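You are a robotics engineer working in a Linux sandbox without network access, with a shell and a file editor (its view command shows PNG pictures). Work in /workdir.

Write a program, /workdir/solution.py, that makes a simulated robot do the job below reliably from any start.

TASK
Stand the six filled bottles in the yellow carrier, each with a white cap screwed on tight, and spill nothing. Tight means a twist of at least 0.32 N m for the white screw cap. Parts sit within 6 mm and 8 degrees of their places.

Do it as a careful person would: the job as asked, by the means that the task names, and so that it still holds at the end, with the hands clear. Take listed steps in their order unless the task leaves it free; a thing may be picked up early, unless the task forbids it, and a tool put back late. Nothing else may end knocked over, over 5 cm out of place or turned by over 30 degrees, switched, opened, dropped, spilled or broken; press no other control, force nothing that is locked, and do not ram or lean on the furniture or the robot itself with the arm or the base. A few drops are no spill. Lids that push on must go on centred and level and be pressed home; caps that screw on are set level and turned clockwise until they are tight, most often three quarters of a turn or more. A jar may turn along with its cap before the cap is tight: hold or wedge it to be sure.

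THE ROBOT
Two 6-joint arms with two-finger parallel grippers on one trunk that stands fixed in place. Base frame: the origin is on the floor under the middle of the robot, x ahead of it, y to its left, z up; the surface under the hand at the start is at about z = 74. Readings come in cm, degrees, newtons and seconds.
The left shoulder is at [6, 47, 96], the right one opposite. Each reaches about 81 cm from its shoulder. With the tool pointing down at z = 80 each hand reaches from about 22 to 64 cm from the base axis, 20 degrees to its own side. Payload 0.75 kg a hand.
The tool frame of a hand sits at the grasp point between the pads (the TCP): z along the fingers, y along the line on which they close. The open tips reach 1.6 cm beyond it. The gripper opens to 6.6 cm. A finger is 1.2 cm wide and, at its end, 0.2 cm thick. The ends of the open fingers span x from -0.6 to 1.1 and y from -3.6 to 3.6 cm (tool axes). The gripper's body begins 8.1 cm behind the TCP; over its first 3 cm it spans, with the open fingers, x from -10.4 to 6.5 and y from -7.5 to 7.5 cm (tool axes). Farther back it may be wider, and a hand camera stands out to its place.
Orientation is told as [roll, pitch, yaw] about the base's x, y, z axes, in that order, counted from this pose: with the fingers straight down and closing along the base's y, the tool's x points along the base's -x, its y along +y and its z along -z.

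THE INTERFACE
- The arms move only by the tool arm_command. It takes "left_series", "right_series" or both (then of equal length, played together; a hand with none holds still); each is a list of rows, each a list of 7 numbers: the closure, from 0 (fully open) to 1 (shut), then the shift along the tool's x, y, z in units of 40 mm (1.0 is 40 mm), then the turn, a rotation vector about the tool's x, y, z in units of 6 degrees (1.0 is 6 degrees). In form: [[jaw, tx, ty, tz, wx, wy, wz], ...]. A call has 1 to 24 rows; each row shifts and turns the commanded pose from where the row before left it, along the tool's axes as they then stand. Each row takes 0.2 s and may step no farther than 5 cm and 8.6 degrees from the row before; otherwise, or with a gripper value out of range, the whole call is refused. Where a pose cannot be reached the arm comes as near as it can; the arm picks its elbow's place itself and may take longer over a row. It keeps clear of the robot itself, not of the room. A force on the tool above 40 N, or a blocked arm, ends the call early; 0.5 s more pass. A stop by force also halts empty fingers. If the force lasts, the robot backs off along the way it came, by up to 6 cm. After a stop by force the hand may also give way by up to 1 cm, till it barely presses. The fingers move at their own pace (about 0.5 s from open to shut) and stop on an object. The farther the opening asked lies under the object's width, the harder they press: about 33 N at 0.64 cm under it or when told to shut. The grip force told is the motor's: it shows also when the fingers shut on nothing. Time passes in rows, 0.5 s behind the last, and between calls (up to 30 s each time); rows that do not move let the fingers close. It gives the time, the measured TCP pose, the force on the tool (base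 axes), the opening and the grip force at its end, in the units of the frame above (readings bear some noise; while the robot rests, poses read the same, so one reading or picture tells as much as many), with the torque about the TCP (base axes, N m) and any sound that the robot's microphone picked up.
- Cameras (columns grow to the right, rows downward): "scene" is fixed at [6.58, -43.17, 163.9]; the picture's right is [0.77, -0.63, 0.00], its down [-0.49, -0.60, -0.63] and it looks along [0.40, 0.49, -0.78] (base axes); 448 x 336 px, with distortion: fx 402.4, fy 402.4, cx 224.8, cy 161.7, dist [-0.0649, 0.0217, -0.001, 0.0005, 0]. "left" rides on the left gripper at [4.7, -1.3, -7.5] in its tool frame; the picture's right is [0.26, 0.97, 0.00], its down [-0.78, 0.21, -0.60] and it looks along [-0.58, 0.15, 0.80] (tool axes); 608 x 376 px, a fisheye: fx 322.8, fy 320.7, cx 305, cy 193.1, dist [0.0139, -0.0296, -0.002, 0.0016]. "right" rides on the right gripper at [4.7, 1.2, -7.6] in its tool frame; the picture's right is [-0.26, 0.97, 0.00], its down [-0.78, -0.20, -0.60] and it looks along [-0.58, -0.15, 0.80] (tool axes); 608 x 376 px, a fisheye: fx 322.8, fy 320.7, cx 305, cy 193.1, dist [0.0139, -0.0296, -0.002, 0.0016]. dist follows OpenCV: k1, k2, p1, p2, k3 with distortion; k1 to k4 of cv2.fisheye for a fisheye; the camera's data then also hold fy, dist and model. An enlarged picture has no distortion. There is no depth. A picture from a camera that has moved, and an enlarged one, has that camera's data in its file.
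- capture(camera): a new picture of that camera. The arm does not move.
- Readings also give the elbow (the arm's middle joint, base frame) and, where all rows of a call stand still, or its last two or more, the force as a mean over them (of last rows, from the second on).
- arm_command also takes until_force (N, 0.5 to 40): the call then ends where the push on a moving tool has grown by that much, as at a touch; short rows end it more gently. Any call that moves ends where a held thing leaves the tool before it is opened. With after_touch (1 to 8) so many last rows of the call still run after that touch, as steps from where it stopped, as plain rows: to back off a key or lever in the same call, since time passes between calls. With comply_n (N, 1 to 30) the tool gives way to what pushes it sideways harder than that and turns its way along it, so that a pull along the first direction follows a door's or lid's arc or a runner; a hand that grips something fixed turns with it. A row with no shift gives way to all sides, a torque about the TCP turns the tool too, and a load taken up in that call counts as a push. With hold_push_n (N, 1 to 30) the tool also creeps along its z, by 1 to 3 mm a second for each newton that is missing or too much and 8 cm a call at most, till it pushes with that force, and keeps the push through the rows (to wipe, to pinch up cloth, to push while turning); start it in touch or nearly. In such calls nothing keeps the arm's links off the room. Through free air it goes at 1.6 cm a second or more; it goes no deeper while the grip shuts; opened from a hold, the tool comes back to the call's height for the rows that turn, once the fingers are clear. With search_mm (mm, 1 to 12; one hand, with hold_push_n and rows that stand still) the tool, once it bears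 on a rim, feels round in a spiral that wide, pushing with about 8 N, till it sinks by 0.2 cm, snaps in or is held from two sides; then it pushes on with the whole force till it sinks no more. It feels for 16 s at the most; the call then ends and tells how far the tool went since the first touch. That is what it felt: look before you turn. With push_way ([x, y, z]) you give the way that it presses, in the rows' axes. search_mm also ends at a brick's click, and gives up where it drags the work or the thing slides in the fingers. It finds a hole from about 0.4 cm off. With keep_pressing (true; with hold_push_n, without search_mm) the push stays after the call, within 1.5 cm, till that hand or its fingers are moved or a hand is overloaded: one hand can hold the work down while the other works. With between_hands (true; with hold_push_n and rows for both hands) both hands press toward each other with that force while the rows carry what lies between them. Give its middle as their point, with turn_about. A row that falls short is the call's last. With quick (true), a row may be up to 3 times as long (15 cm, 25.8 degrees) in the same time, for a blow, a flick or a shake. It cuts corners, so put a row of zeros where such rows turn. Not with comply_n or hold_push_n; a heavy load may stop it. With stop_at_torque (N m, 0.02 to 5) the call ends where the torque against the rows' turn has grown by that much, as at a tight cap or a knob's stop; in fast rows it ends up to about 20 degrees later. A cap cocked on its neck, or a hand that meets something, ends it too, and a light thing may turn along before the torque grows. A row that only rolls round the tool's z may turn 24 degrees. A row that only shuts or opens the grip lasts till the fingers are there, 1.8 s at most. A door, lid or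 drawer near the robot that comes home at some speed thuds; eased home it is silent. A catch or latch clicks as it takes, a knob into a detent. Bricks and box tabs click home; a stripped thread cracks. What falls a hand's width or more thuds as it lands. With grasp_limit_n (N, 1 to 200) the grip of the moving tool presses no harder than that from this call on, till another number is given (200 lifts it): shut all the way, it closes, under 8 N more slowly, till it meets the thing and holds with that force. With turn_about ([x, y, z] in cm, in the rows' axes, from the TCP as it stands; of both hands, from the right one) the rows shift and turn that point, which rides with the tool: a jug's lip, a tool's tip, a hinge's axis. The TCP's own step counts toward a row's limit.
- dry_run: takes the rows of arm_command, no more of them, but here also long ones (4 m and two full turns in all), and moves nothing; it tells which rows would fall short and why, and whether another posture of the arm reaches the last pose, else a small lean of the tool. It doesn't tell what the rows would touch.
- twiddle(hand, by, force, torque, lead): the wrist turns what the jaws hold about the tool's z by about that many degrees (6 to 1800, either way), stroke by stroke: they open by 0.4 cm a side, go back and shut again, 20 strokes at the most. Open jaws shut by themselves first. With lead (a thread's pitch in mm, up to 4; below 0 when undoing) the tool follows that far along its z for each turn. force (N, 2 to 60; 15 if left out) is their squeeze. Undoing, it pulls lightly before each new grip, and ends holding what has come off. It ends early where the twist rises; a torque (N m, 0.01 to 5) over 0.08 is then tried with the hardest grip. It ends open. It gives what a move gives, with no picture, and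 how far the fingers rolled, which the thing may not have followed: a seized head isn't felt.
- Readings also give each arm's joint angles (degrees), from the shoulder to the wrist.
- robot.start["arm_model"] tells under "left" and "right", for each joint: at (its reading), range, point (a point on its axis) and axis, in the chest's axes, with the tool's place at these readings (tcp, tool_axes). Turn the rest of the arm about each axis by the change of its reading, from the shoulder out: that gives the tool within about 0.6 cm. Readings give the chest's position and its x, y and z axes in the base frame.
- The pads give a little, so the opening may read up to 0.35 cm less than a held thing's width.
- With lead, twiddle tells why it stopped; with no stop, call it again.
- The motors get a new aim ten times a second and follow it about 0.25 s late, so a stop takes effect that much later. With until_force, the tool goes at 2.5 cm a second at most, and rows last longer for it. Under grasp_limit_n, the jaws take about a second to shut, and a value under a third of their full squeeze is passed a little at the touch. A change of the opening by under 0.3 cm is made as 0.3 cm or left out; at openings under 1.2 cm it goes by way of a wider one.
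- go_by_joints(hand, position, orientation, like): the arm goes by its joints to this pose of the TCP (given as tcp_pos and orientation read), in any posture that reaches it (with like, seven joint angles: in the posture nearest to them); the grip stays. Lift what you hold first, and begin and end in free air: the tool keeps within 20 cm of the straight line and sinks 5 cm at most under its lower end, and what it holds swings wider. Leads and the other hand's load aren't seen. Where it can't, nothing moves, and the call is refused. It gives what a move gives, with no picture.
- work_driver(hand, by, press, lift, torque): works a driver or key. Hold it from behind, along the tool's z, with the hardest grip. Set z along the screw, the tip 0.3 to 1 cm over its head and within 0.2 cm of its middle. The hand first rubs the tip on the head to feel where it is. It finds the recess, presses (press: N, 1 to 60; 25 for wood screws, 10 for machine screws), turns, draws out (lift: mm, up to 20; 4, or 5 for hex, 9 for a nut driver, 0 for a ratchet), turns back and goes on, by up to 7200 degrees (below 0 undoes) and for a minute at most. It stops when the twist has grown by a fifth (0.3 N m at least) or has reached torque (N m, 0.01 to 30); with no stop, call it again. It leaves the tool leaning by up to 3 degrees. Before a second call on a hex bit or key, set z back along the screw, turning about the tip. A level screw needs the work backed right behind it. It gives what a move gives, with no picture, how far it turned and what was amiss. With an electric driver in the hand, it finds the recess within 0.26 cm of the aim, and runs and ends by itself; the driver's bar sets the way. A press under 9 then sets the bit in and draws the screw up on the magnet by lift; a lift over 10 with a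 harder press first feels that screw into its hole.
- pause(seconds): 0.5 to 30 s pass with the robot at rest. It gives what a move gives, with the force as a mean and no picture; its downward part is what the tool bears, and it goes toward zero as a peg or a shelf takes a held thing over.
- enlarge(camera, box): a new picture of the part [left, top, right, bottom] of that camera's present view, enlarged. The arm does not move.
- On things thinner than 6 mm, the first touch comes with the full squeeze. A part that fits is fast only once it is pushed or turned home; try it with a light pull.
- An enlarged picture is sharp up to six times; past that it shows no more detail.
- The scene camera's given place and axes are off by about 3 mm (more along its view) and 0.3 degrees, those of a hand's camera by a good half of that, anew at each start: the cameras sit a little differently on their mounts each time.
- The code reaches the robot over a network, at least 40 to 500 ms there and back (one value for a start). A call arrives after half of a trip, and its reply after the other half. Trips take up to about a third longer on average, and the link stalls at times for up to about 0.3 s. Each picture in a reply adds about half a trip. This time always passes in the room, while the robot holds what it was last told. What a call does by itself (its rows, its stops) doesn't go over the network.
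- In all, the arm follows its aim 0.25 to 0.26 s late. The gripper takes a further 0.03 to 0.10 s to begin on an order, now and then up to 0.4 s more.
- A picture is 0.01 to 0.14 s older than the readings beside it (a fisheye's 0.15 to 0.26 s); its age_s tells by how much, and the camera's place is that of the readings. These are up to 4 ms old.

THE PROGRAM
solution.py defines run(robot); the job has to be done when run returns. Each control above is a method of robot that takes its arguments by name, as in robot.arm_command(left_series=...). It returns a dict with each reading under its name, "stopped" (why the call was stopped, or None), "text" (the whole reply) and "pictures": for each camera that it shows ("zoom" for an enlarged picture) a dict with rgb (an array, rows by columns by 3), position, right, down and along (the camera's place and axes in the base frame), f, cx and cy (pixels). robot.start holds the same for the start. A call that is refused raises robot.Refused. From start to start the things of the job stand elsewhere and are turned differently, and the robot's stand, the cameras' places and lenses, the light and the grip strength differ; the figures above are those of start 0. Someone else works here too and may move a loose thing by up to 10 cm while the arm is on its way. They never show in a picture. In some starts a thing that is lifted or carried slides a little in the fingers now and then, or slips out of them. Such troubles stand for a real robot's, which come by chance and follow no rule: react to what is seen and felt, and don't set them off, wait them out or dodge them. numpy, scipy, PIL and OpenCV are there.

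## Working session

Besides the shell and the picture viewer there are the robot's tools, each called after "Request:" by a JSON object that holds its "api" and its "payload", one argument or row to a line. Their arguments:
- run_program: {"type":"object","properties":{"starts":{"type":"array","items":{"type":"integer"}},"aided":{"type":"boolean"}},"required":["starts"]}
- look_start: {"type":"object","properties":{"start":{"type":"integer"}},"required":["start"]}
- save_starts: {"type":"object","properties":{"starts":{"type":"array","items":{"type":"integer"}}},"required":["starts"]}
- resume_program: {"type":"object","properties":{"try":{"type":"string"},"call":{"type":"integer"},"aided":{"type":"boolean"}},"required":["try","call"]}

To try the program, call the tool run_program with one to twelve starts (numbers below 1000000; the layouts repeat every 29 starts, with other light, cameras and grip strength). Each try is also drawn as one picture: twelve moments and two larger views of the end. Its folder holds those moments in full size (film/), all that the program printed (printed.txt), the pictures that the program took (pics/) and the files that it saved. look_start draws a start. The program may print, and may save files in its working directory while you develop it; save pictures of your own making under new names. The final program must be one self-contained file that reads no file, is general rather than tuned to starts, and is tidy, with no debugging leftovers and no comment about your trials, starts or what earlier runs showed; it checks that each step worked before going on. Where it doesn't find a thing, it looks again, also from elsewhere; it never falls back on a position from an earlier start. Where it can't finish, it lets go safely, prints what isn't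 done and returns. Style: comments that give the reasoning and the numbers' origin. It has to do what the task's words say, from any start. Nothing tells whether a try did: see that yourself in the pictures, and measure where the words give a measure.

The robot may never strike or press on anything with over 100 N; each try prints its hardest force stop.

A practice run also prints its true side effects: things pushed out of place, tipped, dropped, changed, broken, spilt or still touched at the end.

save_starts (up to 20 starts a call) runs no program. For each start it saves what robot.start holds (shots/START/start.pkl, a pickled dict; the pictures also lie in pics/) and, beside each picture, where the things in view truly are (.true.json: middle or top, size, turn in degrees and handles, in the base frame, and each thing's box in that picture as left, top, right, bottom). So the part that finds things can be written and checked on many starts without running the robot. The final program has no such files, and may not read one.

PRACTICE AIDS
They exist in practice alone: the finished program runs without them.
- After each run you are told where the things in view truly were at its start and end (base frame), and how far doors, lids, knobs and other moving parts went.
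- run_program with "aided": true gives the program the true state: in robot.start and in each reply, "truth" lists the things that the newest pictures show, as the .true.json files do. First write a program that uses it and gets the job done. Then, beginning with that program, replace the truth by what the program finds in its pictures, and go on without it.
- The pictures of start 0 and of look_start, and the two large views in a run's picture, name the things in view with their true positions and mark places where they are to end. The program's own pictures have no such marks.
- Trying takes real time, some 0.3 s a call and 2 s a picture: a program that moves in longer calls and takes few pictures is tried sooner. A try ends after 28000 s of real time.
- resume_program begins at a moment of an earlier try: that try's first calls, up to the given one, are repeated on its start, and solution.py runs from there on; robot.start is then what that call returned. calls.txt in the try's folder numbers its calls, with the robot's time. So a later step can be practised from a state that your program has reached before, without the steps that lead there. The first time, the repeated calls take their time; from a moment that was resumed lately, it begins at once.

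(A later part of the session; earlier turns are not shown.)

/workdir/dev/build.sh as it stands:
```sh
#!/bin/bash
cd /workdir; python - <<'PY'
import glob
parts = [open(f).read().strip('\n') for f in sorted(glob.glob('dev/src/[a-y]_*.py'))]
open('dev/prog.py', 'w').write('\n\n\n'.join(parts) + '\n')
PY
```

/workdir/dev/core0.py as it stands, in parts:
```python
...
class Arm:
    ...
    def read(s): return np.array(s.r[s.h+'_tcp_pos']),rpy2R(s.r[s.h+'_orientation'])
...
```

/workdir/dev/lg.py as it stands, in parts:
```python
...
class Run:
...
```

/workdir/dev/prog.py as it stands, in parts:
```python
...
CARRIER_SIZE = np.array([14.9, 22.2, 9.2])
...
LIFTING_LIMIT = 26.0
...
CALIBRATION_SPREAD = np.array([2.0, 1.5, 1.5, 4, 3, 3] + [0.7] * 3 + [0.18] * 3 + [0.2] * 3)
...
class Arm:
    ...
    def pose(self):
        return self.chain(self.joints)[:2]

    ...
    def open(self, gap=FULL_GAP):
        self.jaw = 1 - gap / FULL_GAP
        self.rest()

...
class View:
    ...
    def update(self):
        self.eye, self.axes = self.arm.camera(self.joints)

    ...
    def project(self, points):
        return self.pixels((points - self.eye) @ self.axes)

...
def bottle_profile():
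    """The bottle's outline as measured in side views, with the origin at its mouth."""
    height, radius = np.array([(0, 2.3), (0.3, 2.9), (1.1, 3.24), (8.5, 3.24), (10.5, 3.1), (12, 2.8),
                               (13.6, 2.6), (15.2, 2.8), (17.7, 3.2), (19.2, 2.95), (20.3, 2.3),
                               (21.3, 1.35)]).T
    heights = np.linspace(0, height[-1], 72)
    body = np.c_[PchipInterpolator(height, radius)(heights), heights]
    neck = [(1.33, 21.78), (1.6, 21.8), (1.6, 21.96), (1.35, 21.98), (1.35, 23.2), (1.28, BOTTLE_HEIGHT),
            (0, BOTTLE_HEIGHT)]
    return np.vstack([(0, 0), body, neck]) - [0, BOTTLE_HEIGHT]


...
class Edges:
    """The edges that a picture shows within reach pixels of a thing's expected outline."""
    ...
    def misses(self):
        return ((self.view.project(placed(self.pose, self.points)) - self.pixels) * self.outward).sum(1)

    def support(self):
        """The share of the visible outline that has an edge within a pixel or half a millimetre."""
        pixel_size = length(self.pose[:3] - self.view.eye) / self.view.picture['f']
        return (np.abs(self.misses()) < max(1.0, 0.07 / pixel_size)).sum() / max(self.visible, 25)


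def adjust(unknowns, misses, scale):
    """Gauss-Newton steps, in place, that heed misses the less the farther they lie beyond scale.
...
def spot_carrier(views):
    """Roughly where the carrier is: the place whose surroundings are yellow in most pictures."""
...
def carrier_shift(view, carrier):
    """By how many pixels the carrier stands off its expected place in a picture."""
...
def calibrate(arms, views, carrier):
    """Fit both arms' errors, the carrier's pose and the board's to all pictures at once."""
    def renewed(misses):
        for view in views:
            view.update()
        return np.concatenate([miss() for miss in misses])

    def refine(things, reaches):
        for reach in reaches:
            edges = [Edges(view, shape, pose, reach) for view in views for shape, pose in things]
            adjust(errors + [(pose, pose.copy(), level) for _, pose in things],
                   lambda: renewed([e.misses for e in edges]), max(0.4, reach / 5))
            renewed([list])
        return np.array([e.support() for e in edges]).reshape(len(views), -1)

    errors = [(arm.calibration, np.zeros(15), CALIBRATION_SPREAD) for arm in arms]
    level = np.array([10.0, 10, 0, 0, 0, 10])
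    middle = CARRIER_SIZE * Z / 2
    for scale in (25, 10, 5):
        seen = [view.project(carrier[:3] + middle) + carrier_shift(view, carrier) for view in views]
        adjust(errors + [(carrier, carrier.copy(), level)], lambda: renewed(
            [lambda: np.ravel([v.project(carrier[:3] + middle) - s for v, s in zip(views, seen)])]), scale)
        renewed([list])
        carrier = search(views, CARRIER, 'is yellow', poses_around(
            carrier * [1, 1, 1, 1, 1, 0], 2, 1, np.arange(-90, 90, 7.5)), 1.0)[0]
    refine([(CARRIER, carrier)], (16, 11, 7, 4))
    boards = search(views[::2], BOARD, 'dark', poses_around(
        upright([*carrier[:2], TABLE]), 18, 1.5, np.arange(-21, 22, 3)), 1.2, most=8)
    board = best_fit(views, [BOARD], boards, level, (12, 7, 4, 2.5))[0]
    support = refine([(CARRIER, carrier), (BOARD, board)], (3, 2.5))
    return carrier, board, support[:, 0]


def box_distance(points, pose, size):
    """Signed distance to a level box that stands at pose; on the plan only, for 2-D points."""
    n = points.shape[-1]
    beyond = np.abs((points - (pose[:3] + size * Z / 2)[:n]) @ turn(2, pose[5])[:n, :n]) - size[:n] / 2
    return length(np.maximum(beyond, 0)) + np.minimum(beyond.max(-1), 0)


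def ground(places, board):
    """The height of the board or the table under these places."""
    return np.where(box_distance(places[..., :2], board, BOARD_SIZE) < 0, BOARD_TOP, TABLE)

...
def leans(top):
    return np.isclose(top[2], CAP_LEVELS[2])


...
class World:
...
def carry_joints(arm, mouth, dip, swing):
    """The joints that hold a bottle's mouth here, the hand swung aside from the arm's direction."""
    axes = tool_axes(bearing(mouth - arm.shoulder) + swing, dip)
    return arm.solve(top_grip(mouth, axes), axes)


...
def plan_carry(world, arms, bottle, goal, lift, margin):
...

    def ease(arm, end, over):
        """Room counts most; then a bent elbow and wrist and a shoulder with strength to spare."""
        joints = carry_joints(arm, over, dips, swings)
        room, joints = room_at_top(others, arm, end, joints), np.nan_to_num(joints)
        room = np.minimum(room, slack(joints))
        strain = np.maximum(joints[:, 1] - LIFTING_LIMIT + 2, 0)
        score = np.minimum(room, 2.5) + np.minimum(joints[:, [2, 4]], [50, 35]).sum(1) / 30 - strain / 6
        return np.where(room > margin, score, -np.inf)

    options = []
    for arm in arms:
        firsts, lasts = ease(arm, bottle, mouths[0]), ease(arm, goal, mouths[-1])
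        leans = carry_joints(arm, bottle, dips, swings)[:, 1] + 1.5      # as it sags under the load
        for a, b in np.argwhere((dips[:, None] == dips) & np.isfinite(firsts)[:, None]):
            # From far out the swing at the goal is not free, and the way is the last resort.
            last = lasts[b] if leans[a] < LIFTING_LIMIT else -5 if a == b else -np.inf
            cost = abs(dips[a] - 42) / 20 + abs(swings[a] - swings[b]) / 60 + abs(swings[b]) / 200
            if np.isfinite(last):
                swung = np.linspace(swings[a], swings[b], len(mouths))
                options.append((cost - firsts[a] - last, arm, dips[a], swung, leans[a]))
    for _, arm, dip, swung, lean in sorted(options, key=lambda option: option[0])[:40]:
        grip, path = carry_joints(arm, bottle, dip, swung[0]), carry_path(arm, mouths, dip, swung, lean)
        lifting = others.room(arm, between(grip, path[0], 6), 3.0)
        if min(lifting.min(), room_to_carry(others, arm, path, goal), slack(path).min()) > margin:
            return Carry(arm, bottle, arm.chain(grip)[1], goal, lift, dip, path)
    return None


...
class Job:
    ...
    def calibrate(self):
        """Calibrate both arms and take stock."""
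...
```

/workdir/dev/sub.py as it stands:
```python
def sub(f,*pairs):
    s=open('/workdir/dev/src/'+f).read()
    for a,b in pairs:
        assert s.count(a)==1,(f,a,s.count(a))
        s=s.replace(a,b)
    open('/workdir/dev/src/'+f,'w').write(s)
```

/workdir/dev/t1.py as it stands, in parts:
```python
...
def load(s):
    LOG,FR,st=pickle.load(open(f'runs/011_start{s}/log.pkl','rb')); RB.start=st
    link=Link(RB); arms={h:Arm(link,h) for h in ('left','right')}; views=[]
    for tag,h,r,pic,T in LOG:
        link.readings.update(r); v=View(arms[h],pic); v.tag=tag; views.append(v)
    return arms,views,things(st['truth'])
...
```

```bash
cd /workdir/dev; python - <<'EOF'
from sub import sub
sub('c_vision.py',
("""    body = np.c_[PchipInterpolator(height, radius)(heights), heights]
""", """    wall = np.c_[PchipInterpolator(height, radius)(heights), heights]
"""),
("np.vstack([(0, 0), body, neck])", "np.vstack([(0, 0), wall, neck])"),
("""    def renewed(misses):
        for view in views:
            view.update()
        return np.concatenate([miss() for miss in misses])

    def refine(things, reaches):
        for reach in reaches:
            edges = [Edges(view, shape, pose, reach) for view in views for shape, pose in things]
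            adjust(errors + [(pose, pose.copy(), level) for _, pose in things],
                   lambda: renewed([e.misses for e in edges]), max(0.4, reach / 5))
            renewed([list])
        return np.array([e.support() for e in edges]).reshape(len(views), -1)

    errors = [(arm.calibration, np.zeros(15), CALIBRATION_SPREAD) for arm in arms]
    level = np.array([10.0, 10, 0, 0, 0, 10])
    middle = CARRIER_SIZE * Z / 2
    for scale in (25, 10, 5):
        seen = [view.project(carrier[:3] + middle) + carrier_shift(view, carrier) for view in views]
        adjust(errors + [(carrier, carrier.copy(), level)], lambda: renewed(
            [lambda: np.ravel([v.project(carrier[:3] + middle) - s for v, s in zip(views, seen)])]), scale)
        renewed([list])
""", """    errors = [(arm.calibration, np.zeros(15), CALIBRATION_SPREAD) for arm in arms]
    level = np.array([10.0, 10, 0, 0, 0, 10])

    def improve(poses, misses, scale):
        def renewed_misses():
            for view in views:
                view.update()
            return misses()

        adjust(errors + [(pose, pose.copy(), level) for pose in poses], renewed_misses, scale)
        for view in views:
            view.update()

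    def refine(things, reaches):
        for reach in reaches:
            edges = [Edges(view, shape, pose, reach) for view in views for shape, pose in things]
            improve([pose for _, pose in things], lambda: np.concatenate([e.misses() for e in edges]),
                    max(0.4, reach / 5))
        return np.array([e.support() for e in edges]).reshape(len(views), -1)

    def middles():
        return np.array([view.project(carrier[:3] + CARRIER_SIZE * Z / 2) for view in views])

    # First by the carrier's middle alone, as its edges may start out too far off to be matched.
    for scale in (25, 10, 5):
        seen = middles() + [carrier_shift(view, carrier) for view in views]
        improve([carrier], lambda: np.ravel(middles() - seen), scale)
"""))
sub('e_plan.py',
("    def ease(arm, end, over):", "    def ease(arm, end, lifted):"),
("carry_joints(arm, over, dips, swings)", "carry_joints(arm, lifted, dips, swings)"),
("        leans = carry_joints(arm, bottle, dips, swings)[:, 1] + 1.5      # as it sags under the load",
 "        loaded = carry_joints(arm, bottle, dips, swings)[:, 1] + 1.5     # the lean as the shoulder sags"),
("lasts[b] if leans[a] < LIFTING_LIMIT", "lasts[b] if loaded[a] < LIFTING_LIMIT"),
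("dips[a], swung, leans[a]))", "dips[a], swung, loaded[a]))"))
EOF
cd ..; cp dev/prog.py dev/prog_old.py; bash dev/build.sh; awk 'length>110' dev/prog.py; python - <<'EOF'
import ast,sys
src=open('/workdir/dev/prog.py').read(); t=ast.parse(src)
top={n.name for n in t.body if isinstance(n,(ast.FunctionDef,ast.ClassDef))}
for f in ast.walk(t):
    if isinstance(f,ast.FunctionDef):
        loc={a.arg for a in f.args.args}|{n.id for n in ast.walk(f) if isinstance(n,ast.Name) and isinstance(n.ctx,ast.Store)}
        if loc&top: print('shadow',f.name,loc&top)
sys.path.insert(0,'dev')
from lg import *
import prog_old
r=Run('026_start55'); n=[i for i,p in enumerate(r.pics) if 'calibrate' in p['tag'] or i<21 and 'sweep' in p['tag']]
res=[]
for mod in (prog_old,prog):
    for a in r.arms.values(): a.calibration[:]=0
    V=[r.view(i) for i in n]; c,b,s=mod.calibrate(list(r.arms.values()),V,spot_carrier(V))
    res.append(np.r_[c,b,r.arms['right'].calibration,r.arms['left'].calibration]); print(len(V),c,b,np.median(s))
print('difference',np.abs(res[0]-res[1]).max())
EOF
grep -n -i 'trial\|\bstarts\b\|earlier\|debug\|truth\|open(' dev/prog.py | grep -v '\.open(\|def open' | cut -c1-160; timeout 200 python dev/t8.py 0 0 26
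```

```text
21 [49.35 -9.46 75.    0.    0.   -0.33] [43.78 -9.37 74.    0.    0.   -0.34] 0.7391304347826086
21 [49.35 -9.46 75.    0.    0.   -0.33] [43.78 -9.37 74.    0.    0.   -0.34] 0.7391304347826086
difference 0.0
1037:    """The joints along a bottle's way, for a shoulder that starts at this lean.
0 [49.6  1. ]  -ll -rr rrl(32,53) lll rrr cl70 lll t12
26 [49.6 -9. ]  lll(33,53) rrr lrr lll cr70 rrr cr55 rrr t18
```

```bash
cd /workdir; cp dev/prog.py solution.py; md5sum solution.py; wc -l solution.py
```

```text
46d8fa870a60d763dc383e3b6cb302ad  solution.py
1878 solution.py
```

Request:
{"api": "run_program", "payload": {
  "starts": [17,58,59,60,61,62,63,64,66,71,73,51]
}}

```text
start 17: the simulator could not run this start; take another

start 58: the program ran to its end; ended at 1493 s after 730 calls; force stops 0; side effects: none; picture: runs/028_start58/film.png
truly, at the start (base frame, cm): filled bottle middle [54.6, 18.5, 86.7], turned -90.0 degrees; filled bottle middle [54.1, 38.6, 85.7], turned -49.0 degrees; filled bottle middle [45.3, 17.9, 86.7], turned 104.0 degrees; filled bottle middle [50.4, -15.6, 86.7], turned -166.0 degrees; filled bottle middle [56.2, -25.5, 86.7], turned -45.0 degrees; filled bottle middle [37.8, -16.2, 86.7], turned 70.0 degrees; white screw cap middle [29.5, 1.1, 75.7], turned 98.0 degrees; white screw cap middle [37.4, 13.5, 75.7], turned -100.0 degrees; white screw cap middle [36.5, 5.4, 75.7], turned 70.0 degrees; white screw cap middle [31.3, 5.8, 75.7], turned -88.0 degrees; white screw cap middle [38.1, -23.6, 75.7], turned -163.0 degrees; white screw cap middle [32.5, -4.3, 75.7], turned -128.0 degrees; bottle carrier middle [49.6, 1.0, 79.6], turned -90.0 degrees; grey work board middle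 [44.1, 1.0, 74.5], turned -90.0 degrees; blue water sample middle [44.7, -34.5, 75.4], turned -178.0 degrees; brown sample box left front ear middle [35.9, -43.2, 74.1], turned to -0.0 degrees (shut 90.0, open 0.0)
truly, at the end (base frame, cm): filled bottle middle [46.0, 1.0, 87.2], turned -122.0 degrees; filled bottle middle [46.0, 8.2, 87.2], turned -76.0 degrees; filled bottle middle [53.0, 7.9, 87.2], turned 110.0 degrees; filled bottle middle [53.1, -6.6, 87.2], turned -173.0 degrees; filled bottle middle [46.2, -6.3, 87.2], turned -20.0 degrees; filled bottle middle [53.5, 0.8, 87.2], turned 61.0 degrees; white screw cap middle [46.0, 1.0, 98.5], turned -111.0 degrees; white screw cap middle [46.0, 8.2, 98.5], turned 44.0 degrees; white screw cap middle [53.0, 7.9, 98.5], turned -176.0 degrees; white screw cap middle [53.1, -6.6, 98.5], turned 24.0 degrees; white screw cap middle [46.2, -6.3, 98.5], turned -39.0 degrees; white screw cap middle [53.5, 0.8, 98.5], turned -94.0 degrees
truly, parts that move: brown sample box left front ear turns from 90 (shut) to 0 (open) degrees: -0 at the start, -0 to -0 on the way, -0 at the end; brown sample box left side turns from 90 (shut) to 0 (open) degrees: 0 at the start, 0 to 0 on the way, 0 at the end; brown sample box left back ear turns from 90 (shut) to 0 (open) degrees: 0 at the start, 0 to 0 on the way, 0 at the end; brown sample box left lid wing turns from 90 (shut) to 0 (open) degrees: 0 at the start, 0 to 0 on the way, 0 at the end
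Done.

start 59: the program ran to its end; ended at 1396 s after 815 calls; force stops 0; side effects: none; picture: runs/028_start59/film.png
truly, at the start (base frame, cm): filled bottle middle [61.9, 15.5, 86.7], turned -132.0 degrees; filled bottle middle [57.6, 33.5, 85.7], turned 105.0 degrees; filled bottle middle [49.6, 16.0, 86.7], turned -90.0 degrees; filled bottle middle [59.6, -21.5, 86.7], turned -90.0 degrees; filled bottle middle [56.6, -31.0, 86.7], turned -90.0 degrees; filled bottle middle [46.2, -25.0, 86.7], turned 116.0 degrees; white screw cap middle [34.4, 12.4, 75.7], turned -165.0 degrees; white screw cap middle [43.8, 7.3, 75.7], turned -117.0 degrees; white screw cap middle [34.7, 3.3, 75.7], turned 123.0 degrees; white screw cap middle [36.3, 18.4, 75.7], turned 69.0 degrees; white screw cap middle [36.5, -3.7, 75.7], turned -91.0 degrees; white screw cap middle [43.1, -13.5, 75.7], turned -103.0 degrees; grey work board middle [49.1, -4.0, 74.5], turned -90.0 degrees; bottle carrier middle [54.6, -4.0, 79.6], turned -90.0 degrees
truly, at the end (base frame, cm): filled bottle middle [57.9, -11.3, 87.2], turned -124.0 degrees; filled bottle middle [50.8, 3.1, 87.2], turned 73.0 degrees; filled bottle middle [58.4, 3.2, 87.2], turned -111.0 degrees; filled bottle middle [51.0, -11.3, 87.2], turned -73.0 degrees; filled bottle middle [51.4, -4.1, 87.2], turned -53.0 degrees; filled bottle middle [58.1, -3.8, 87.2], turned 144.0 degrees; white screw cap middle [50.8, 3.1, 98.5], turned -29.0 degrees; white screw cap middle [51.4, -4.1, 98.5], turned 93.0 degrees; white screw cap middle [58.1, -3.8, 98.5], turned -105.0 degrees; white screw cap middle [57.9, -11.3, 98.5], turned 167.0 degrees; white screw cap middle [58.4, 3.2, 98.5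], turned 97.0 degrees; white screw cap middle [51.0, -11.3, 98.5], turned 86.0 degrees
truly, parts that move: brown sample box left front ear turns from 90 (shut) to 0 (open) degrees: -0 at the start, -0 to -0 on the way, -0 at the end; brown sample box left side turns from 90 (shut) to 0 (open) degrees: 0 at the start, 0 to 0 on the way, 0 at the end; brown sample box left back ear turns from 90 (shut) to 0 (open) degrees: 0 at the start, 0 to 0 on the way, 0 at the end; brown sample box left lid wing turns from 90 (shut) to 0 (open) degrees: 0 at the start, 0 to 0 on the way, 0 at the end; brown sample box front wall turns from 90 (shut) to 0 (open) degrees: -0 at the start, -0 to -0 on the way, -0 at the end; brown sample box inner wall turns from 90 (shut) to 0 (open) degrees: 0 at the start, 0 to 0 on the way, 0 at the end; brown sample box wall top turns from 90 (shut) to 0 (open) degrees: -0 at the start, -0 to -0 on the way, -0 at the end
Done.

start 60: the program ran to its end; ended at 1415 s after 806 calls; force stops 0; side effects: none; picture: runs/028_start60/film.png
truly, at the start (base frame, cm): filled bottle middle [54.6, 8.5, 86.7], turned -90.0 degrees; filled bottle middle [59.2, 21.3, 86.7], turned -41.0 degrees; filled bottle middle [43.0, 15.0, 86.7], turned -118.0 degrees; filled bottle middle [57.2, -26.6, 86.7], turned 116.0 degrees; filled bottle middle [51.6, -36.0, 86.7], turned -90.0 degrees; filled bottle middle [36.1, -35.9, 86.7], turned -169.0 degrees; white screw cap middle [32.3, 10.3, 75.7], turned -90.0 degrees; white screw cap middle [38.8, 0.9, 75.7], turned -90.0 degrees; white screw cap middle [29.9, -27.7, 75.7], turned 99.0 degrees; white screw cap middle [30.7, 1.9, 75.7], turned -26.0 degrees; white screw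 cap middle [47.2, -27.7, 75.7], turned 151.0 degrees; white screw cap middle [38.8, -9.0, 75.7], turned 60.0 degrees; grey work board middle [44.1, -9.0, 74.5], turned -90.0 degrees; bottle carrier middle [49.6, -9.0, 79.6], turned -90.0 degrees
truly, at the end (base frame, cm): filled bottle middle [46.2, -1.9, 87.2], turned -16.0 degrees; filled bottle middle [46.1, -16.1, 87.2], turned -94.0 degrees; filled bottle middle [53.4, -1.8, 87.2], turned -133.0 degrees; filled bottle middle [45.8, -9.0, 87.2], turned 138.0 degrees; filled bottle middle [53.2, -16.1, 87.2], turned -67.0 degrees; filled bottle middle [53.3, -8.8, 87.2], turned -142.0 degrees; white screw cap middle [46.2, -1.9, 98.5], turned 54.0 degrees; white screw cap middle [46.1, -16.1, 98.5], turned -15.0 degrees; white screw cap middle [53.3, -8.8, 98.5], turned -94.0 degrees; white screw cap middle [53.4, -1.8, 98.5], turned 114.0 degrees; white screw cap middle [45.8, -9.0, 98.5], turned -107.0 degrees; white screw cap middle [53.2, -16.1, 98.5], turned -86.0 degrees
truly, parts that move: brown sample box left front ear turns from 90 (shut) to 0 (open) degrees: -0 at the start, -0 to -0 on the way, -0 at the end; brown sample box left back ear turns from 90 (shut) to 0 (open) degrees: 0 at the start, 0 to 0 on the way, 0 at the end; brown sample box left side turns from 90 (shut) to 0 (open) degrees: 0 at the start, 0 to 0 on the way, 0 at the end; brown sample box inner wall turns from 90 (shut) to 0 (open) degrees: 0 at the start, 0 to 0 on the way, 0 at the end; brown sample box wall top turns from 90 (shut) to 0 (open) degrees: -0 at the start, -0 to -0 on the way, -0 at the end; brown sample box front wall turns from 90 (shut) to 0 (open) degrees: -0 at the start, -0 to -0 on the way, -0 at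 the end; brown sample box left lid wing turns from 90 (shut) to 0 (open) degrees: 0 at the start, 0 to 0 on the way, 0 at the end
Done.

start 61: the program ran to its end; ended at 1274 s after 709 calls; force stops 0; side effects: none; picture: runs/028_start61/film.png
truly, at the start (base frame, cm): filled bottle middle [51.5, 18.7, 86.7], turned -16.0 degrees; filled bottle middle [54.9, 29.1, 86.7], turned 155.0 degrees; filled bottle middle [32.6, 1.2, 86.7], turned -154.0 degrees; filled bottle middle [54.6, -16.5, 86.7], turned -90.0 degrees; filled bottle middle [51.6, -26.0, 86.7], turned -90.0 degrees; filled bottle middle [44.6, -19.0, 86.7], turned -90.0 degrees; white screw cap middle [30.9, 17.7, 75.7], turned 57.0 degrees; white screw cap middle [30.0, 26.8, 75.7], turned -56.0 degrees; white screw cap middle [30.4, -23.4, 75.7], turned -105.0 degrees; white screw cap middle [32.4, 10.6, 75.7], turned -11.0 degrees; white screw cap middle [29.3, -17.8, 75.7], turned -169.0 degrees; white screw cap middle [34.1, -11.9, 75.7], turned -126.0 degrees; grey work board middle [44.1, 1.0, 74.5], turned -90.0 degrees; bottle carrier middle [49.6, 1.0, 79.6], turned -90.0 degrees; blue water sample middle [44.6, -34.5, 75.4], turned -178.0 degrees
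truly, at the end (base frame, cm): filled bottle middle [53.0, 8.1, 87.2], turned -39.0 degrees; filled bottle middle [46.0, 8.2, 87.2], turned 136.0 degrees; filled bottle middle [53.4, 1.2, 87.2], turned -124.0 degrees; filled bottle middle [46.1, -6.4, 87.2], turned -82.0 degrees; filled bottle middle [46.1, 1.0, 87.2], turned -59.0 degrees; filled bottle middle [52.9, -6.1, 87.2], turned -85.0 degrees; white screw cap middle [46.1, -6.4, 98.5], turned -171.0 degrees; white screw cap middle [46.0, 8.2, 98.5], turned 66.0 degrees; white screw cap middle [46.1, 1.0, 98.5], turned 115.0 degrees; white screw cap middle [53.0, 8.1, 98.5], turned 142.0 degrees; white screw cap middle [53.4, 1.2, 98.5], turned -57.0 degrees; white screw cap middle [52.9, -6.1, 98.5], turned 59.0 degrees
truly, parts that move: brown sample box left front ear turns from 90 (shut) to 0 (open) degrees: -0 at the start, -0 to -0 on the way, -0 at the end; brown sample box left side turns from 90 (shut) to 0 (open) degrees: 0 at the start, 0 to 0 on the way, 0 at the end; brown sample box left back ear turns from 90 (shut) to 0 (open) degrees: 0 at the start, 0 to 0 on the way, 0 at the end; brown sample box left lid wing turns from 90 (shut) to 0 (open) degrees: 0 at the start, 0 to 0 on the way, 0 at the end
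Done.

start 62: the program ran to its end; ended at 1585 s after 789 calls; force stops 0; side effects: none; picture: runs/028_start62/film.png
truly, at the start (base frame, cm): filled bottle middle [59.6, 3.5, 86.7], turned -90.0 degrees; filled bottle middle [59.3, 12.5, 86.7], turned -63.0 degrees; filled bottle middle [45.3, 4.9, 86.7], turned 167.0 degrees; filled bottle middle [52.8, -32.1, 86.7], turned 15.0 degrees; filled bottle middle [56.6, -41.0, 86.7], turned -90.0 degrees; filled bottle middle [43.5, -40.5, 86.7], turned -105.0 degrees; white screw cap middle [42.7, -4.8, 75.7], turned -128.0 degrees; white screw cap middle [35.8, -3.5, 75.7], turned -19.0 degrees; white screw cap middle [36.2, 12.7, 75.7], turned -32.0 degrees; white screw cap middle [41.1, -26.8, 75.7], turned -65.0 degrees; white screw cap middle [34.5, -34.3, 75.7], turned 180.0 degrees; white screw cap middle [43.0, -33.1, 75.7], turned 16.0 degrees; grey work board middle [49.1, -14.0, 74.5], turned -90.0 degrees; bottle carrier middle [54.6, -14.0, 79.6], turned -90.0 degrees; blue water sample middle [49.7, -49.5, 75.4], turned -178.0 degrees
truly, at the end (base frame, cm): filled bottle middle [50.9, -13.9, 87.2], turned -82.0 degrees; filled bottle middle [50.9, -6.9, 87.2], turned -28.0 degrees; filled bottle middle [58.3, -6.8, 87.2], turned 160.0 degrees; filled bottle middle [58.0, -13.7, 87.2], turned 29.0 degrees; filled bottle middle [51.1, -21.3, 87.2], turned -85.0 degrees; filled bottle middle [58.2, -21.0, 87.2], turned -86.0 degrees; white screw cap middle [58.0, -13.7, 98.5], turned 61.0 degrees; white screw cap middle [50.9, -6.9, 98.5], turned 132.0 degrees; white screw cap middle [51.1, -21.3, 98.5], turned 65.0 degrees; white screw cap middle [58.3, -6.8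, 98.5], turned 71.0 degrees; white screw cap middle [50.9, -13.9, 98.5], turned -13.0 degrees; white screw cap middle [58.2, -21.0, 98.5], turned 175.0 degrees
truly, parts that move: brown sample box left front ear turns from 90 (shut) to 0 (open) degrees: -0 at the start, -0 to -0 on the way, -0 at the end; brown sample box left side turns from 90 (shut) to 0 (open) degrees: 0 at the start, 0 to 0 on the way, 0 at the end; brown sample box left back ear turns from 90 (shut) to 0 (open) degrees: 0 at the start, 0 to 0 on the way, 0 at the end; brown sample box left lid wing turns from 90 (shut) to 0 (open) degrees: 0 at the start, 0 to 0 on the way, 0 at the end
Done.

start 63: the program ran to its end; ended at 1435 s after 784 calls; force stops 0; side effects: none; picture: runs/028_start63/film.png
truly, at the start (base frame, cm): filled bottle middle [56.3, 6.7, 86.7], turned 93.0 degrees; filled bottle middle [54.1, 26.9, 85.7], turned -161.0 degrees; filled bottle middle [46.7, 3.2, 86.7], turned 178.0 degrees; filled bottle middle [54.6, -31.5, 86.7], turned -90.0 degrees; filled bottle middle [34.3, -39.4, 86.7], turned 9.0 degrees; filled bottle middle [45.6, -35.1, 86.7], turned 77.0 degrees; white screw cap middle [36.1, 8.6, 75.7], turned 26.0 degrees; white screw cap middle [33.8, -9.5, 75.7], turned -4.0 degrees; white screw cap middle [44.8, 11.7, 75.7], turned -63.0 degrees; white screw cap middle [29.9, -29.6, 75.7], turned 161.0 degrees; white screw cap middle [56.1, -40.3, 75.7], turned -143.0 degrees; white screw cap middle [35.3, -20.9, 75.7], turned -92.0 degrees; bottle carrier middle [49.6, -14.0, 79.6], turned -90.0 degrees; grey work board middle [44.1, -14.0, 74.5], turned -90.0 degrees; blue water sample middle [44.7, -49.5, 75.4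], turned -178.0 degrees
truly, at the end (base frame, cm): filled bottle middle [46.2, -13.9, 87.2], turned 49.0 degrees; filled bottle middle [46.0, -21.2, 87.2], turned 127.0 degrees; filled bottle middle [53.6, -6.6, 87.2], turned -171.0 degrees; filled bottle middle [53.3, -21.3, 87.2], turned -89.0 degrees; filled bottle middle [45.9, -6.6, 87.2], turned 43.0 degrees; filled bottle middle [53.3, -13.7, 87.2], turned 96.0 degrees; white screw cap middle [46.0, -21.2, 98.5], turned 142.0 degrees; white screw cap middle [45.9, -6.6, 98.5], turned 177.0 degrees; white screw cap middle [53.6, -6.6, 98.5], turned 106.0 degrees; white screw cap middle [53.3, -13.7, 98.5], turned 12.0 degrees; white screw cap middle [53.3, -21.3, 98.5], turned 53.0 degrees; white screw cap middle [46.2, -13.9, 98.5], turned 28.0 degrees
truly, parts that move: brown sample box left front ear turns from 90 (shut) to 0 (open) degrees: -0 at the start, -0 to -0 on the way, -0 at the end; brown sample box left side turns from 90 (shut) to 0 (open) degrees: 0 at the start, 0 to 0 on the way, 0 at the end; brown sample box left back ear turns from 90 (shut) to 0 (open) degrees: 0 at the start, 0 to 0 on the way, 0 at the end; brown sample box left lid wing turns from 90 (shut) to 0 (open) degrees: 0 at the start, 0 to 0 on the way, 0 at the end
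Done.

start 64: the program ran to its end; ended at 1425 s after 781 calls; force stops 0; side effects: none; picture: runs/028_start64/film.png
truly, at the start (base frame, cm): filled bottle middle [63.0, 14.9, 85.7], turned 8.0 degrees; filled bottle middle [51.6, 13.0, 86.7], turned -90.0 degrees; filled bottle middle [35.5, 12.4, 86.7], turned 151.0 degrees; filled bottle middle [50.5, -31.1, 86.7], turned -100.0 degrees; filled bottle middle [48.1, -40.6, 86.7], turned -171.0 degrees; filled bottle middle [34.8, -38.2, 86.7], turned -106.0 degrees; white screw cap middle [42.3, 0.6, 75.7], turned -64.0 degrees; white screw cap middle [30.4, -17.8, 75.7], turned 99.0 degrees; white screw cap middle [31.2, -3.4, 75.7], turned 48.0 degrees; white screw cap middle [29.8, -10.9, 75.7], turned 128.0 degrees; white screw cap middle [37.6, -24.2, 75.7], turned -7.0 degrees; white screw cap middle [38.7, -11.2, 75.7], turned 90.0 degrees; bottle carrier middle [49.6, -14.0, 79.6], turned -90.0 degrees; grey work board middle [44.1, -14.0, 74.5], turned -90.0 degrees
truly, at the end (base frame, cm): filled bottle middle [45.9, -21.0, 87.2], turned 19.0 degrees; filled bottle middle [53.2, -14.1, 87.2], turned -144.0 degrees; filled bottle middle [53.2, -6.4, 87.2], turned 100.0 degrees; filled bottle middle [46.0, -6.5, 87.2], turned -89.0 degrees; filled bottle middle [46.2, -13.9, 87.2], turned -142.0 degrees; filled bottle middle [53.1, -21.2, 87.2], turned -103.0 degrees; white screw cap middle [45.9, -21.0, 98.5], turned 47.0 degrees; white screw cap middle [46.0, -6.5, 98.5], turned 162.0 degrees; white screw cap middle [53.2, -6.4, 98.5], turned 178.0 degrees; white screw cap middle [53.1, -21.2, 98.5], turned -131.0 degrees; white screw cap middle [53.2, -14.1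, 98.5], turned 176.0 degrees; white screw cap middle [46.2, -13.9, 98.5], turned -72.0 degrees
truly, parts that move: brown sample box left side turns from 90 (shut) to 0 (open) degrees: 0 at the start, 0 to 0 on the way, 0 at the end; brown sample box left front ear turns from 90 (shut) to 0 (open) degrees: -0 at the start, -0 to -0 on the way, -0 at the end; brown sample box inner wall turns from 90 (shut) to 0 (open) degrees: 0 at the start, 0 to 0 on the way, 0 at the end; brown sample box left back ear turns from 90 (shut) to 0 (open) degrees: 0 at the start, 0 to 0 on the way, 0 at the end; brown sample box left lid wing turns from 90 (shut) to 0 (open) degrees: 0 at the start, 0 to 0 on the way, 0 at the end
Done.

start 66: the program ran to its end; ended at 1582 s after 776 calls; force stops 0; side effects: none; picture: runs/028_start66/film.png
truly, at the start (base frame, cm): filled bottle middle [54.6, 18.5, 86.7], turned -90.0 degrees; filled bottle middle [56.4, 38.7, 85.7], turned -31.0 degrees; filled bottle middle [43.1, 17.5, 86.7], turned 109.0 degrees; filled bottle middle [54.6, -16.5, 86.7], turned -90.0 degrees; filled bottle middle [54.8, -24.8, 86.7], turned 176.0 degrees; filled bottle middle [43.7, -21.5, 86.7], turned 129.0 degrees; white screw cap middle [37.9, 26.5, 75.7], turned 119.0 degrees; white screw cap middle [35.2, 18.1, 75.7], turned -111.0 degrees; white screw cap middle [44.8, 26.5, 75.7], turned 19.0 degrees; white screw cap middle [38.8, -3.7, 75.7], turned -177.0 degrees; white screw cap middle [30.2, -3.3, 75.7], turned -146.0 degrees; white screw cap middle [33.4, -19.2, 75.7], turned -163.0 degrees; bottle carrier middle [49.6, 1.0, 79.6], turned -90.0 degrees; grey work board middle [44.1, 1.0, 74.5], turned -90.0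 degrees; blue water sample middle [44.6, -34.5, 75.4], turned -178.0 degrees; six-pack leaflet middle [74.6, -4.8, 87.3], turned -92.0 degrees
truly, at the end (base frame, cm): filled bottle middle [53.3, 8.0, 87.2], turned -108.0 degrees; filled bottle middle [46.2, 8.4, 87.2], turned -86.0 degrees; filled bottle middle [53.2, 0.8, 87.2], turned 120.0 degrees; filled bottle middle [45.7, 1.1, 87.2], turned -88.0 degrees; filled bottle middle [45.9, -6.3, 87.2], turned -173.0 degrees; filled bottle middle [53.2, -6.2, 87.2], turned 122.0 degrees; white screw cap middle [46.2, 8.4, 98.5], turned -62.0 degrees; white screw cap middle [45.7, 1.1, 98.5], turned 7.0 degrees; white screw cap middle [53.3, 8.0, 98.5], turned 139.0 degrees; white screw cap middle [45.9, -6.3, 98.5], turned -102.0 degrees; white screw cap middle [53.2, 0.8, 98.5], turned 30.0 degrees; white screw cap middle [53.2, -6.2, 98.5], turned -48.0 degrees
truly, parts that move: brown sample box left front ear turns from 90 (shut) to 0 (open) degrees: -0 at the start, -0 to -0 on the way, -0 at the end; brown sample box left side turns from 90 (shut) to 0 (open) degrees: 0 at the start, 0 to 0 on the way, 0 at the end; brown sample box left back ear turns from 90 (shut) to 0 (open) degrees: 0 at the start, 0 to 0 on the way, 0 at the end; brown sample box left lid wing turns from 90 (shut) to 0 (open) degrees: 0 at the start, 0 to 0 on the way, 0 at the end; brown sample box inner wall turns from 90 (shut) to 0 (open) degrees: 0 at the start, 0 to 0 on the way, 0 at the end; brown sample box wall top turns from 90 (shut) to 0 (open) degrees: -0 at the start, -0 to -0 on the way, -0 at the end
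Looking again: the cap is not in the fingers
Done.

start 71: the program ran to its end; ended at 1581 s after 772 calls; force stops 0; side effects: none; picture: runs/028_start71/film.png
truly, at the start (base frame, cm): filled bottle middle [54.6, 18.5, 86.7], turned -90.0 degrees; filled bottle middle [54.1, 38.6, 85.7], turned 33.0 degrees; filled bottle middle [32.3, 27.9, 86.7], turned 49.0 degrees; filled bottle middle [54.6, -16.5, 86.7], turned -90.0 degrees; filled bottle middle [51.6, -26.0, 86.7], turned -90.0 degrees; filled bottle middle [44.6, -19.0, 86.7], turned -90.0 degrees; white screw cap middle [37.1, 18.7, 75.7], turned 83.0 degrees; white screw cap middle [42.7, 24.4, 75.7], turned -113.0 degrees; white screw cap middle [38.7, -2.4, 75.7], turned 144.0 degrees; white screw cap middle [35.7, -17.7, 75.7], turned -4.0 degrees; white screw cap middle [33.2, 12.8, 75.7], turned -156.0 degrees; white screw cap middle [33.4, -22.3, 75.7], turned 6.0 degrees; grey work board middle [44.1, 1.0, 74.5], turned -90.0 degrees; bottle carrier middle [49.6, 1.0, 79.6], turned -90.0 degrees; blue water sample middle [44.6, -34.5, 75.4], turned -178.0 degrees
truly, at the end (base frame, cm): filled bottle middle [53.3, 8.4, 87.2], turned -111.0 degrees; filled bottle middle [46.1, 8.3, 87.2], turned -8.0 degrees; filled bottle middle [53.1, -6.3, 87.2], turned 5.0 degrees; filled bottle middle [46.2, 0.9, 87.2], turned -55.0 degrees; filled bottle middle [45.8, -6.3, 87.2], turned -70.0 degrees; filled bottle middle [53.2, 1.1, 87.2], turned -87.0 degrees; white screw cap middle [53.1, -6.3, 98.5], turned -123.0 degrees; white screw cap middle [53.3, 8.4, 98.5], turned 14.0 degrees; white screw cap middle [45.8, -6.3, 98.5], turned 40.0 degrees; white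 screw cap middle [46.2, 0.9, 98.5], turned -117.0 degrees; white screw cap middle [46.1, 8.3, 98.5], turned 61.0 degrees; white screw cap middle [53.2, 1.1, 98.5], turned 137.0 degrees
truly, parts that move: brown sample box left front ear turns from 90 (shut) to 0 (open) degrees: -0 at the start, -0 to -0 on the way, -0 at the end; brown sample box left side turns from 90 (shut) to 0 (open) degrees: 0 at the start, 0 to 0 on the way, 0 at the end; brown sample box left back ear turns from 90 (shut) to 0 (open) degrees: 0 at the start, 0 to 0 on the way, 0 at the end; brown sample box left lid wing turns from 90 (shut) to 0 (open) degrees: 0 at the start, 0 to 0 on the way, 0 at the end
Done.

start 73: the program ran to its end; ended at 1479 s after 726 calls; force stops 0; side effects: none; picture: runs/028_start73/film.png
truly, at the start (base frame, cm): filled bottle middle [55.3, 21.6, 86.7], turned 3.0 degrees; filled bottle middle [54.3, 31.0, 86.7], turned -66.0 degrees; filled bottle middle [33.7, 13.4, 86.7], turned -117.0 degrees; filled bottle middle [54.6, -16.5, 86.7], turned -90.0 degrees; filled bottle middle [51.6, -26.0, 86.7], turned -90.0 degrees; filled bottle middle [44.6, -19.0, 86.7], turned -90.0 degrees; white screw cap middle [35.1, 24.8, 75.7], turned -118.0 degrees; white screw cap middle [30.6, -8.1, 75.7], turned 155.0 degrees; white screw cap middle [37.2, -13.3, 75.7], turned 34.0 degrees; white screw cap middle [37.8, -1.9, 75.7], turned -15.0 degrees; white screw cap middle [35.7, -25.2, 75.7], turned 61.0 degrees; white screw cap middle [30.0, -23.1, 75.7], turned -8.0 degrees; bottle carrier middle [49.6, 1.0, 79.6], turned -90.0 degrees; grey work board middle [44.1, 1.0, 74.5], turned -90.0 degrees; blue water sample middle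 [44.6, -34.5, 75.4], turned -178.0 degrees; brown sample box left front ear middle [35.9, -43.2, 74.1], turned to -0.0 degrees (shut 90.0, open 0.0)
truly, at the end (base frame, cm): filled bottle middle [46.1, 8.1, 87.2], turned -15.0 degrees; filled bottle middle [45.8, -6.0, 87.2], turned -142.0 degrees; filled bottle middle [53.3, 0.8, 87.2], turned -99.0 degrees; filled bottle middle [53.2, 8.2, 87.2], turned -44.0 degrees; filled bottle middle [46.1, 1.0, 87.2], turned -54.0 degrees; filled bottle middle [53.0, -6.0, 87.2], turned -81.0 degrees; white screw cap middle [53.3, 0.8, 98.5], turned 64.0 degrees; white screw cap middle [53.0, -6.0, 98.5], turned -60.0 degrees; white screw cap middle [45.8, -6.0, 98.5], turned 131.0 degrees; white screw cap middle [46.1, 8.1, 98.5], turned -139.0 degrees; white screw cap middle [53.2, 8.2, 98.5], turned 140.0 degrees; white screw cap middle [46.1, 1.0, 98.5], turned 145.0 degrees
truly, parts that move: brown sample box left front ear turns from 90 (shut) to 0 (open) degrees: -0 at the start, -0 to -0 on the way, -0 at the end; brown sample box left side turns from 90 (shut) to 0 (open) degrees: 0 at the start, 0 to 0 on the way, 0 at the end; brown sample box left back ear turns from 90 (shut) to 0 (open) degrees: 0 at the start, 0 to 0 on the way, 0 at the end; brown sample box left lid wing turns from 90 (shut) to 0 (open) degrees: 0 at the start, 0 to 0 on the way, 0 at the end
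Done.

start 51: the program ran to its end; ended at 1580 s after 793 calls; force stops 0; side effects: none; picture: runs/028_start51/film.png
truly, at the start (base frame, cm): filled bottle middle [54.6, 18.5, 86.7], turned -90.0 degrees; filled bottle middle [53.3, 38.0, 85.7], turned 12.0 degrees; filled bottle middle [43.7, 27.3, 86.7], turned -82.0 degrees; filled bottle middle [54.6, -16.5, 86.7], turned -90.0 degrees; filled bottle middle [51.6, -26.0, 86.7], turned -90.0 degrees; filled bottle middle [46.0, -17.0, 86.7], turned 110.0 degrees; white screw cap middle [35.9, 27.1, 75.7], turned 24.0 degrees; white screw cap middle [33.2, 9.2, 75.7], turned 84.0 degrees; white screw cap middle [29.8, 1.7, 75.7], turned -9.0 degrees; white screw cap middle [36.6, -14.6, 75.7], turned 83.0 degrees; white screw cap middle [31.8, -11.5, 75.7], turned -87.0 degrees; white screw cap middle [38.7, -7.6, 75.7], turned 25.0 degrees; bottle carrier middle [49.6, 1.0, 79.6], turned -90.0 degrees; grey work board middle [44.1, 1.0, 74.5], turned -90.0 degrees; blue water sample middle [44.6, -34.5, 75.4], turned -178.0 degrees; brown sample box left front ear middle [35.9, -43.2, 74.1], turned to -0.0 degrees (shut 90.0, open 0.0)
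truly, at the end (base frame, cm): filled bottle middle [45.9, 0.9, 87.2], turned -120.0 degrees; filled bottle middle [45.9, 8.4, 87.2], turned -31.0 degrees; filled bottle middle [53.0, 8.1, 87.2], turned -107.0 degrees; filled bottle middle [53.3, -6.1, 87.2], turned -89.0 degrees; filled bottle middle [46.1, -6.4, 87.2], turned -71.0 degrees; filled bottle middle [53.2, 1.2, 87.2], turned 101.0 degrees; white screw cap middle [45.9, 0.9, 98.5], turned -134.0 degrees; white screw cap middle [53.0, 8.1, 98.5], turned -147.0 degrees; white screw cap middle [53.3, -6.1, 98.5], turned 111.0 degrees; white screw cap middle [46.1, -6.4, 98.5], turned -161.0 degrees; white screw cap middle [53.2, 1.2, 98.5], turned -24.0 degrees; white screw cap middle [45.9, 8.4, 98.5], turned -121.0 degrees
truly, parts that move: brown sample box left front ear turns from 90 (shut) to 0 (open) degrees: -0 at the start, -0 to -0 on the way, -0 at the end; brown sample box left side turns from 90 (shut) to 0 (open) degrees: 0 at the start, 0 to 0 on the way, 0 at the end; brown sample box left back ear turns from 90 (shut) to 0 (open) degrees: 0 at the start, 0 to 0 on the way, 0 at the end; brown sample box left lid wing turns from 90 (shut) to 0 (open) degrees: 0 at the start, 0 to 0 on the way, 0 at the end; brown sample box front wall turns from 90 (shut) to 0 (open) degrees: -0 at the start, -0 to -0 on the way, -0 at the end
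Looking again: the left arm was stopped: stopped in row 1 (left hand): the held thing left the tool; the commanded pose is now the measured one
Done.
```

```bash
cd /workdir; md5sum solution.py runs/028_start51/solution.py; ls runs/028_start51 runs/028_start51/film; python - <<'EOF'
import numpy as np, cv2, glob
E={58:((49.6,1),[(46.0,1.0),(46.0,8.2),(53.0,7.9),(53.1,-6.6),(46.2,-6.3),(53.5,.8)]),
59:((54.6,-4),[(57.9,-11.3),(50.8,3.1),(58.4,3.2),(51.0,-11.3),(51.4,-4.1),(58.1,-3.8)]),
60:((49.6,-9),[(46.2,-1.9),(46.1,-16.1),(53.4,-1.8),(45.8,-9),(53.2,-16.1),(53.3,-8.8)]),
61:((49.6,1),[(53,8.1),(46,8.2),(53.4,1.2),(46.1,-6.4),(46.1,1),(52.9,-6.1)]),
62:((54.6,-14),[(50.9,-13.9),(50.9,-6.9),(58.3,-6.8),(58,-13.7),(51.1,-21.3),(58.2,-21)]),
63:((49.6,-14),[(46.2,-13.9),(46,-21.2),(53.6,-6.6),(53.3,-21.3),(45.9,-6.6),(53.3,-13.7)]),
64:((49.6,-14),[(45.9,-21),(53.2,-14.1),(53.2,-6.4),(46,-6.5),(46.2,-13.9),(53.1,-21.2)]),
66:((49.6,1),[(53.3,8),(46.2,8.4),(53.2,.8),(45.7,1.1),(45.9,-6.3),(53.2,-6.2)]),
71:((49.6,1),[(53.3,8.4),(46.1,8.3),(53.1,-6.3),(46.2,.9),(45.8,-6.3),(53.2,1.1)]),
73:((49.6,1),[(46.1,8.1),(45.8,-6),(53.3,.8),(53.2,8.2),(46.1,1),(53,-6)]),
51:((49.6,1),[(45.9,.9),(45.9,8.4),(53,8.1),(53.3,-6.1),(46.1,-6.4),(53.2,1.2)])}
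cells=np.array([(x,y) for x in(-3.65,3.65) for y in(-7.3,0,7.3)]); ims=[]
for s,(c,b) in E.items():
    d=np.linalg.norm(np.array(b)[:,None]-c-cells,axis=2)
    print(s,'cells',len(set(d.argmin(1))),'worst mm',round(10*d.min(1).max(),1),end=' | ')
    f=sorted(glob.glob(f'runs/028_start{s}/film/*scene*') or glob.glob(f'runs/028_start{s}/film/*'))[-1]
    im=cv2.imread(f'runs/028_start{s}/film.png')[400:600,960:1280]; im=cv2.resize(im,(400,250)); cv2.putText(im,str(s),(5,240),0,.8,(0,255,255),2); ims.append(im)
ims.append(ims[0]*0); cv2.imwrite('dev/a.png',np.vstack([np.hstack(ims[i:i+3]) for i in range(0,12,3)]))
EOF
echo; cat runs/028_start51/printed.txt; grep -v 'arm_command$\|capture$\|pause$' runs/028_start51/calls.txt | head; ls runs/028_start51/pics | wc -l
```

```text
46d8fa870a60d763dc383e3b6cb302ad  solution.py
46d8fa870a60d763dc383e3b6cb302ad  runs/028_start51/solution.py
runs/028_start51:
calls.txt
film
film.png
pics
printed.txt
solution.py

runs/028_start51/film:
00_0s.png
01_44s.png
02_97s.png
03_145s.png
04_264s.png
05_375s.png
06_576s.png
07_793s.png
08_980s.png
09_1145s.png
10_1410s.png
11_1580s.png
58 cells 6 worst mm 4.7 | 59 cells 6 worst mm 4.6 | 60 cells 6 worst mm 3.2 | 61 cells 6 worst mm 4.0 | 62 cells 6 worst mm 3.9 | 63 cells 6 worst mm 3.6 | 64 cells 6 worst mm 3.0 | 66 cells 6 worst mm 3.0 | 71 cells 6 worst mm 2.7 | 73 cells 6 worst mm 3.9 | 51 cells 6 worst mm 3.2 | 
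Looking again: the left arm was stopped: stopped in row 1 (left hand): the held thing left the tool; the commanded pose is now the measured one
Done.
212
```

View /workdir/dev/a.png

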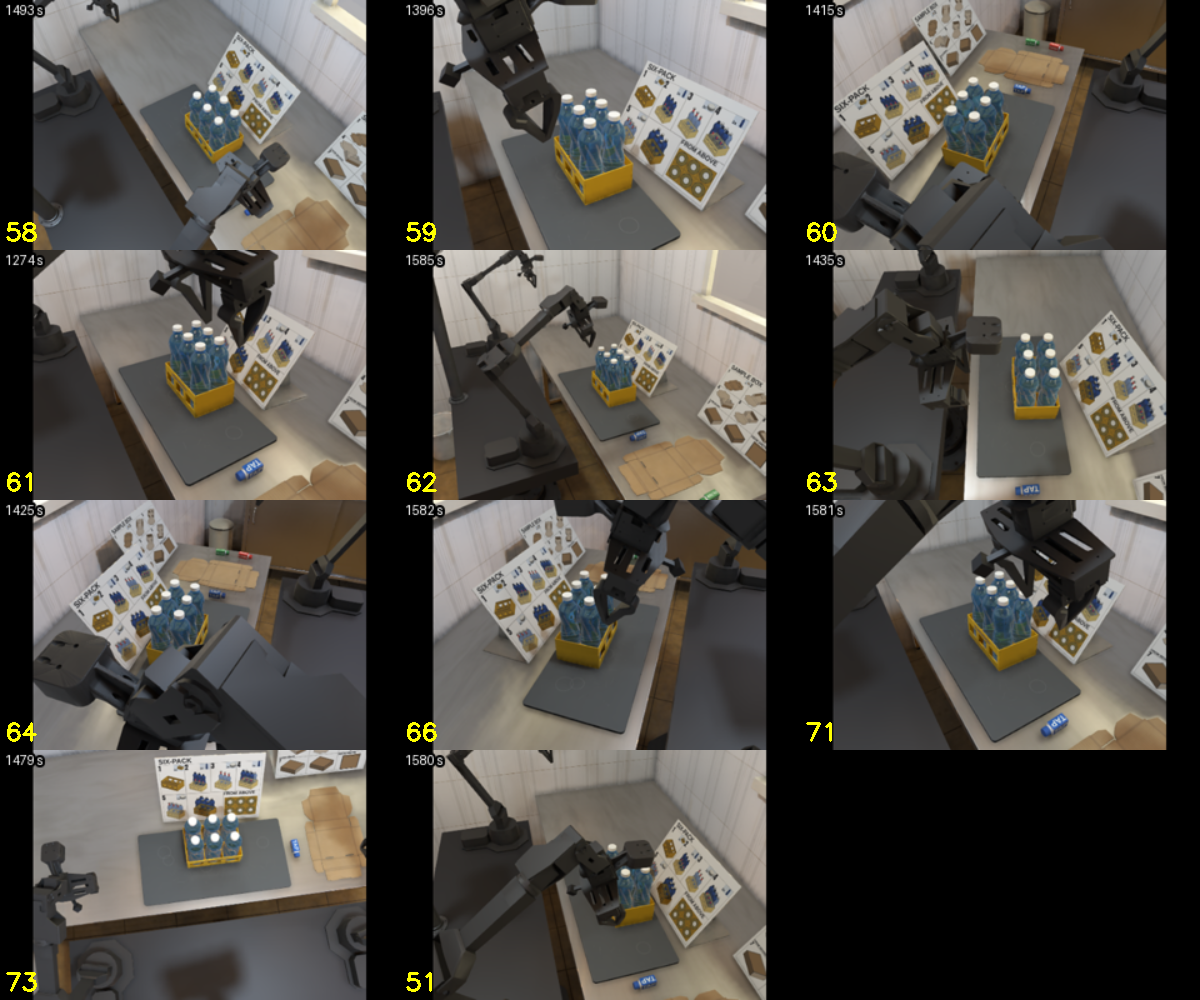

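```bash
cd /workdir; python - <<'EOF'
import numpy as np, cv2, glob, json, os
ims=[]
for s in (51,66):
    F=sorted([f for f in glob.glob(f'runs/028_start{s}/pics/*t.png') if not os.path.basename(f).startswith('000_')],key=lambda f:int(os.path.basename(f).split('_')[0]))
    def pos(f):
        j=f[:-4]+'.json'
        return np.array(json.load(open(j))['position']) if os.path.exists(j) else None
    P=[pos(f) for f in F]
    print(s,len(F),sum(p is None for p in P))
    if P[0] is None: continue
    sw=[i for i,p in enumerate(P) if np.linalg.norm(p-[30,-44,126])<6]
    print([os.path.basename(F[i]) for i in sw])
    i=sw[1]
    for k in (i-2,i-1,i+5 if s==51 else i+3):
        im=cv2.imread(F[k]); cv2.putText(im,f'{s} {os.path.basename(F[k])}',(5,368),0,.7,(0,255,255),2); ims.append(im); print(' ',os.path.basename(F[k]),P[k].round(0))
if ims: cv2.imwrite('dev/a.png',np.vstack([np.hstack([ims[i],ims[i+3]]) for i in range(3)]))
EOF
ls runs/028_start51/pics | sed -n '40,46p'
```

```text
51 103 0
['040_right.png', '220_right.png', '836_right.png']
  201_left.png [ 21.  45. 116.]
  206_left.png [ 35.  38. 103.]
  237_left.png [ 33.  12. 121.]
66 96 0
['041_right.png', '678_right.png', '818_right.png']
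  663_right.png [ 28.  -6. 106.]
  666_right.png [28. -6. 85.]
  688_left.png [ 30.  43. 125.]
081_left.png
086_left.json
086_left.png
090_left.json
090_left.png
093_left.json
093_left.png
```

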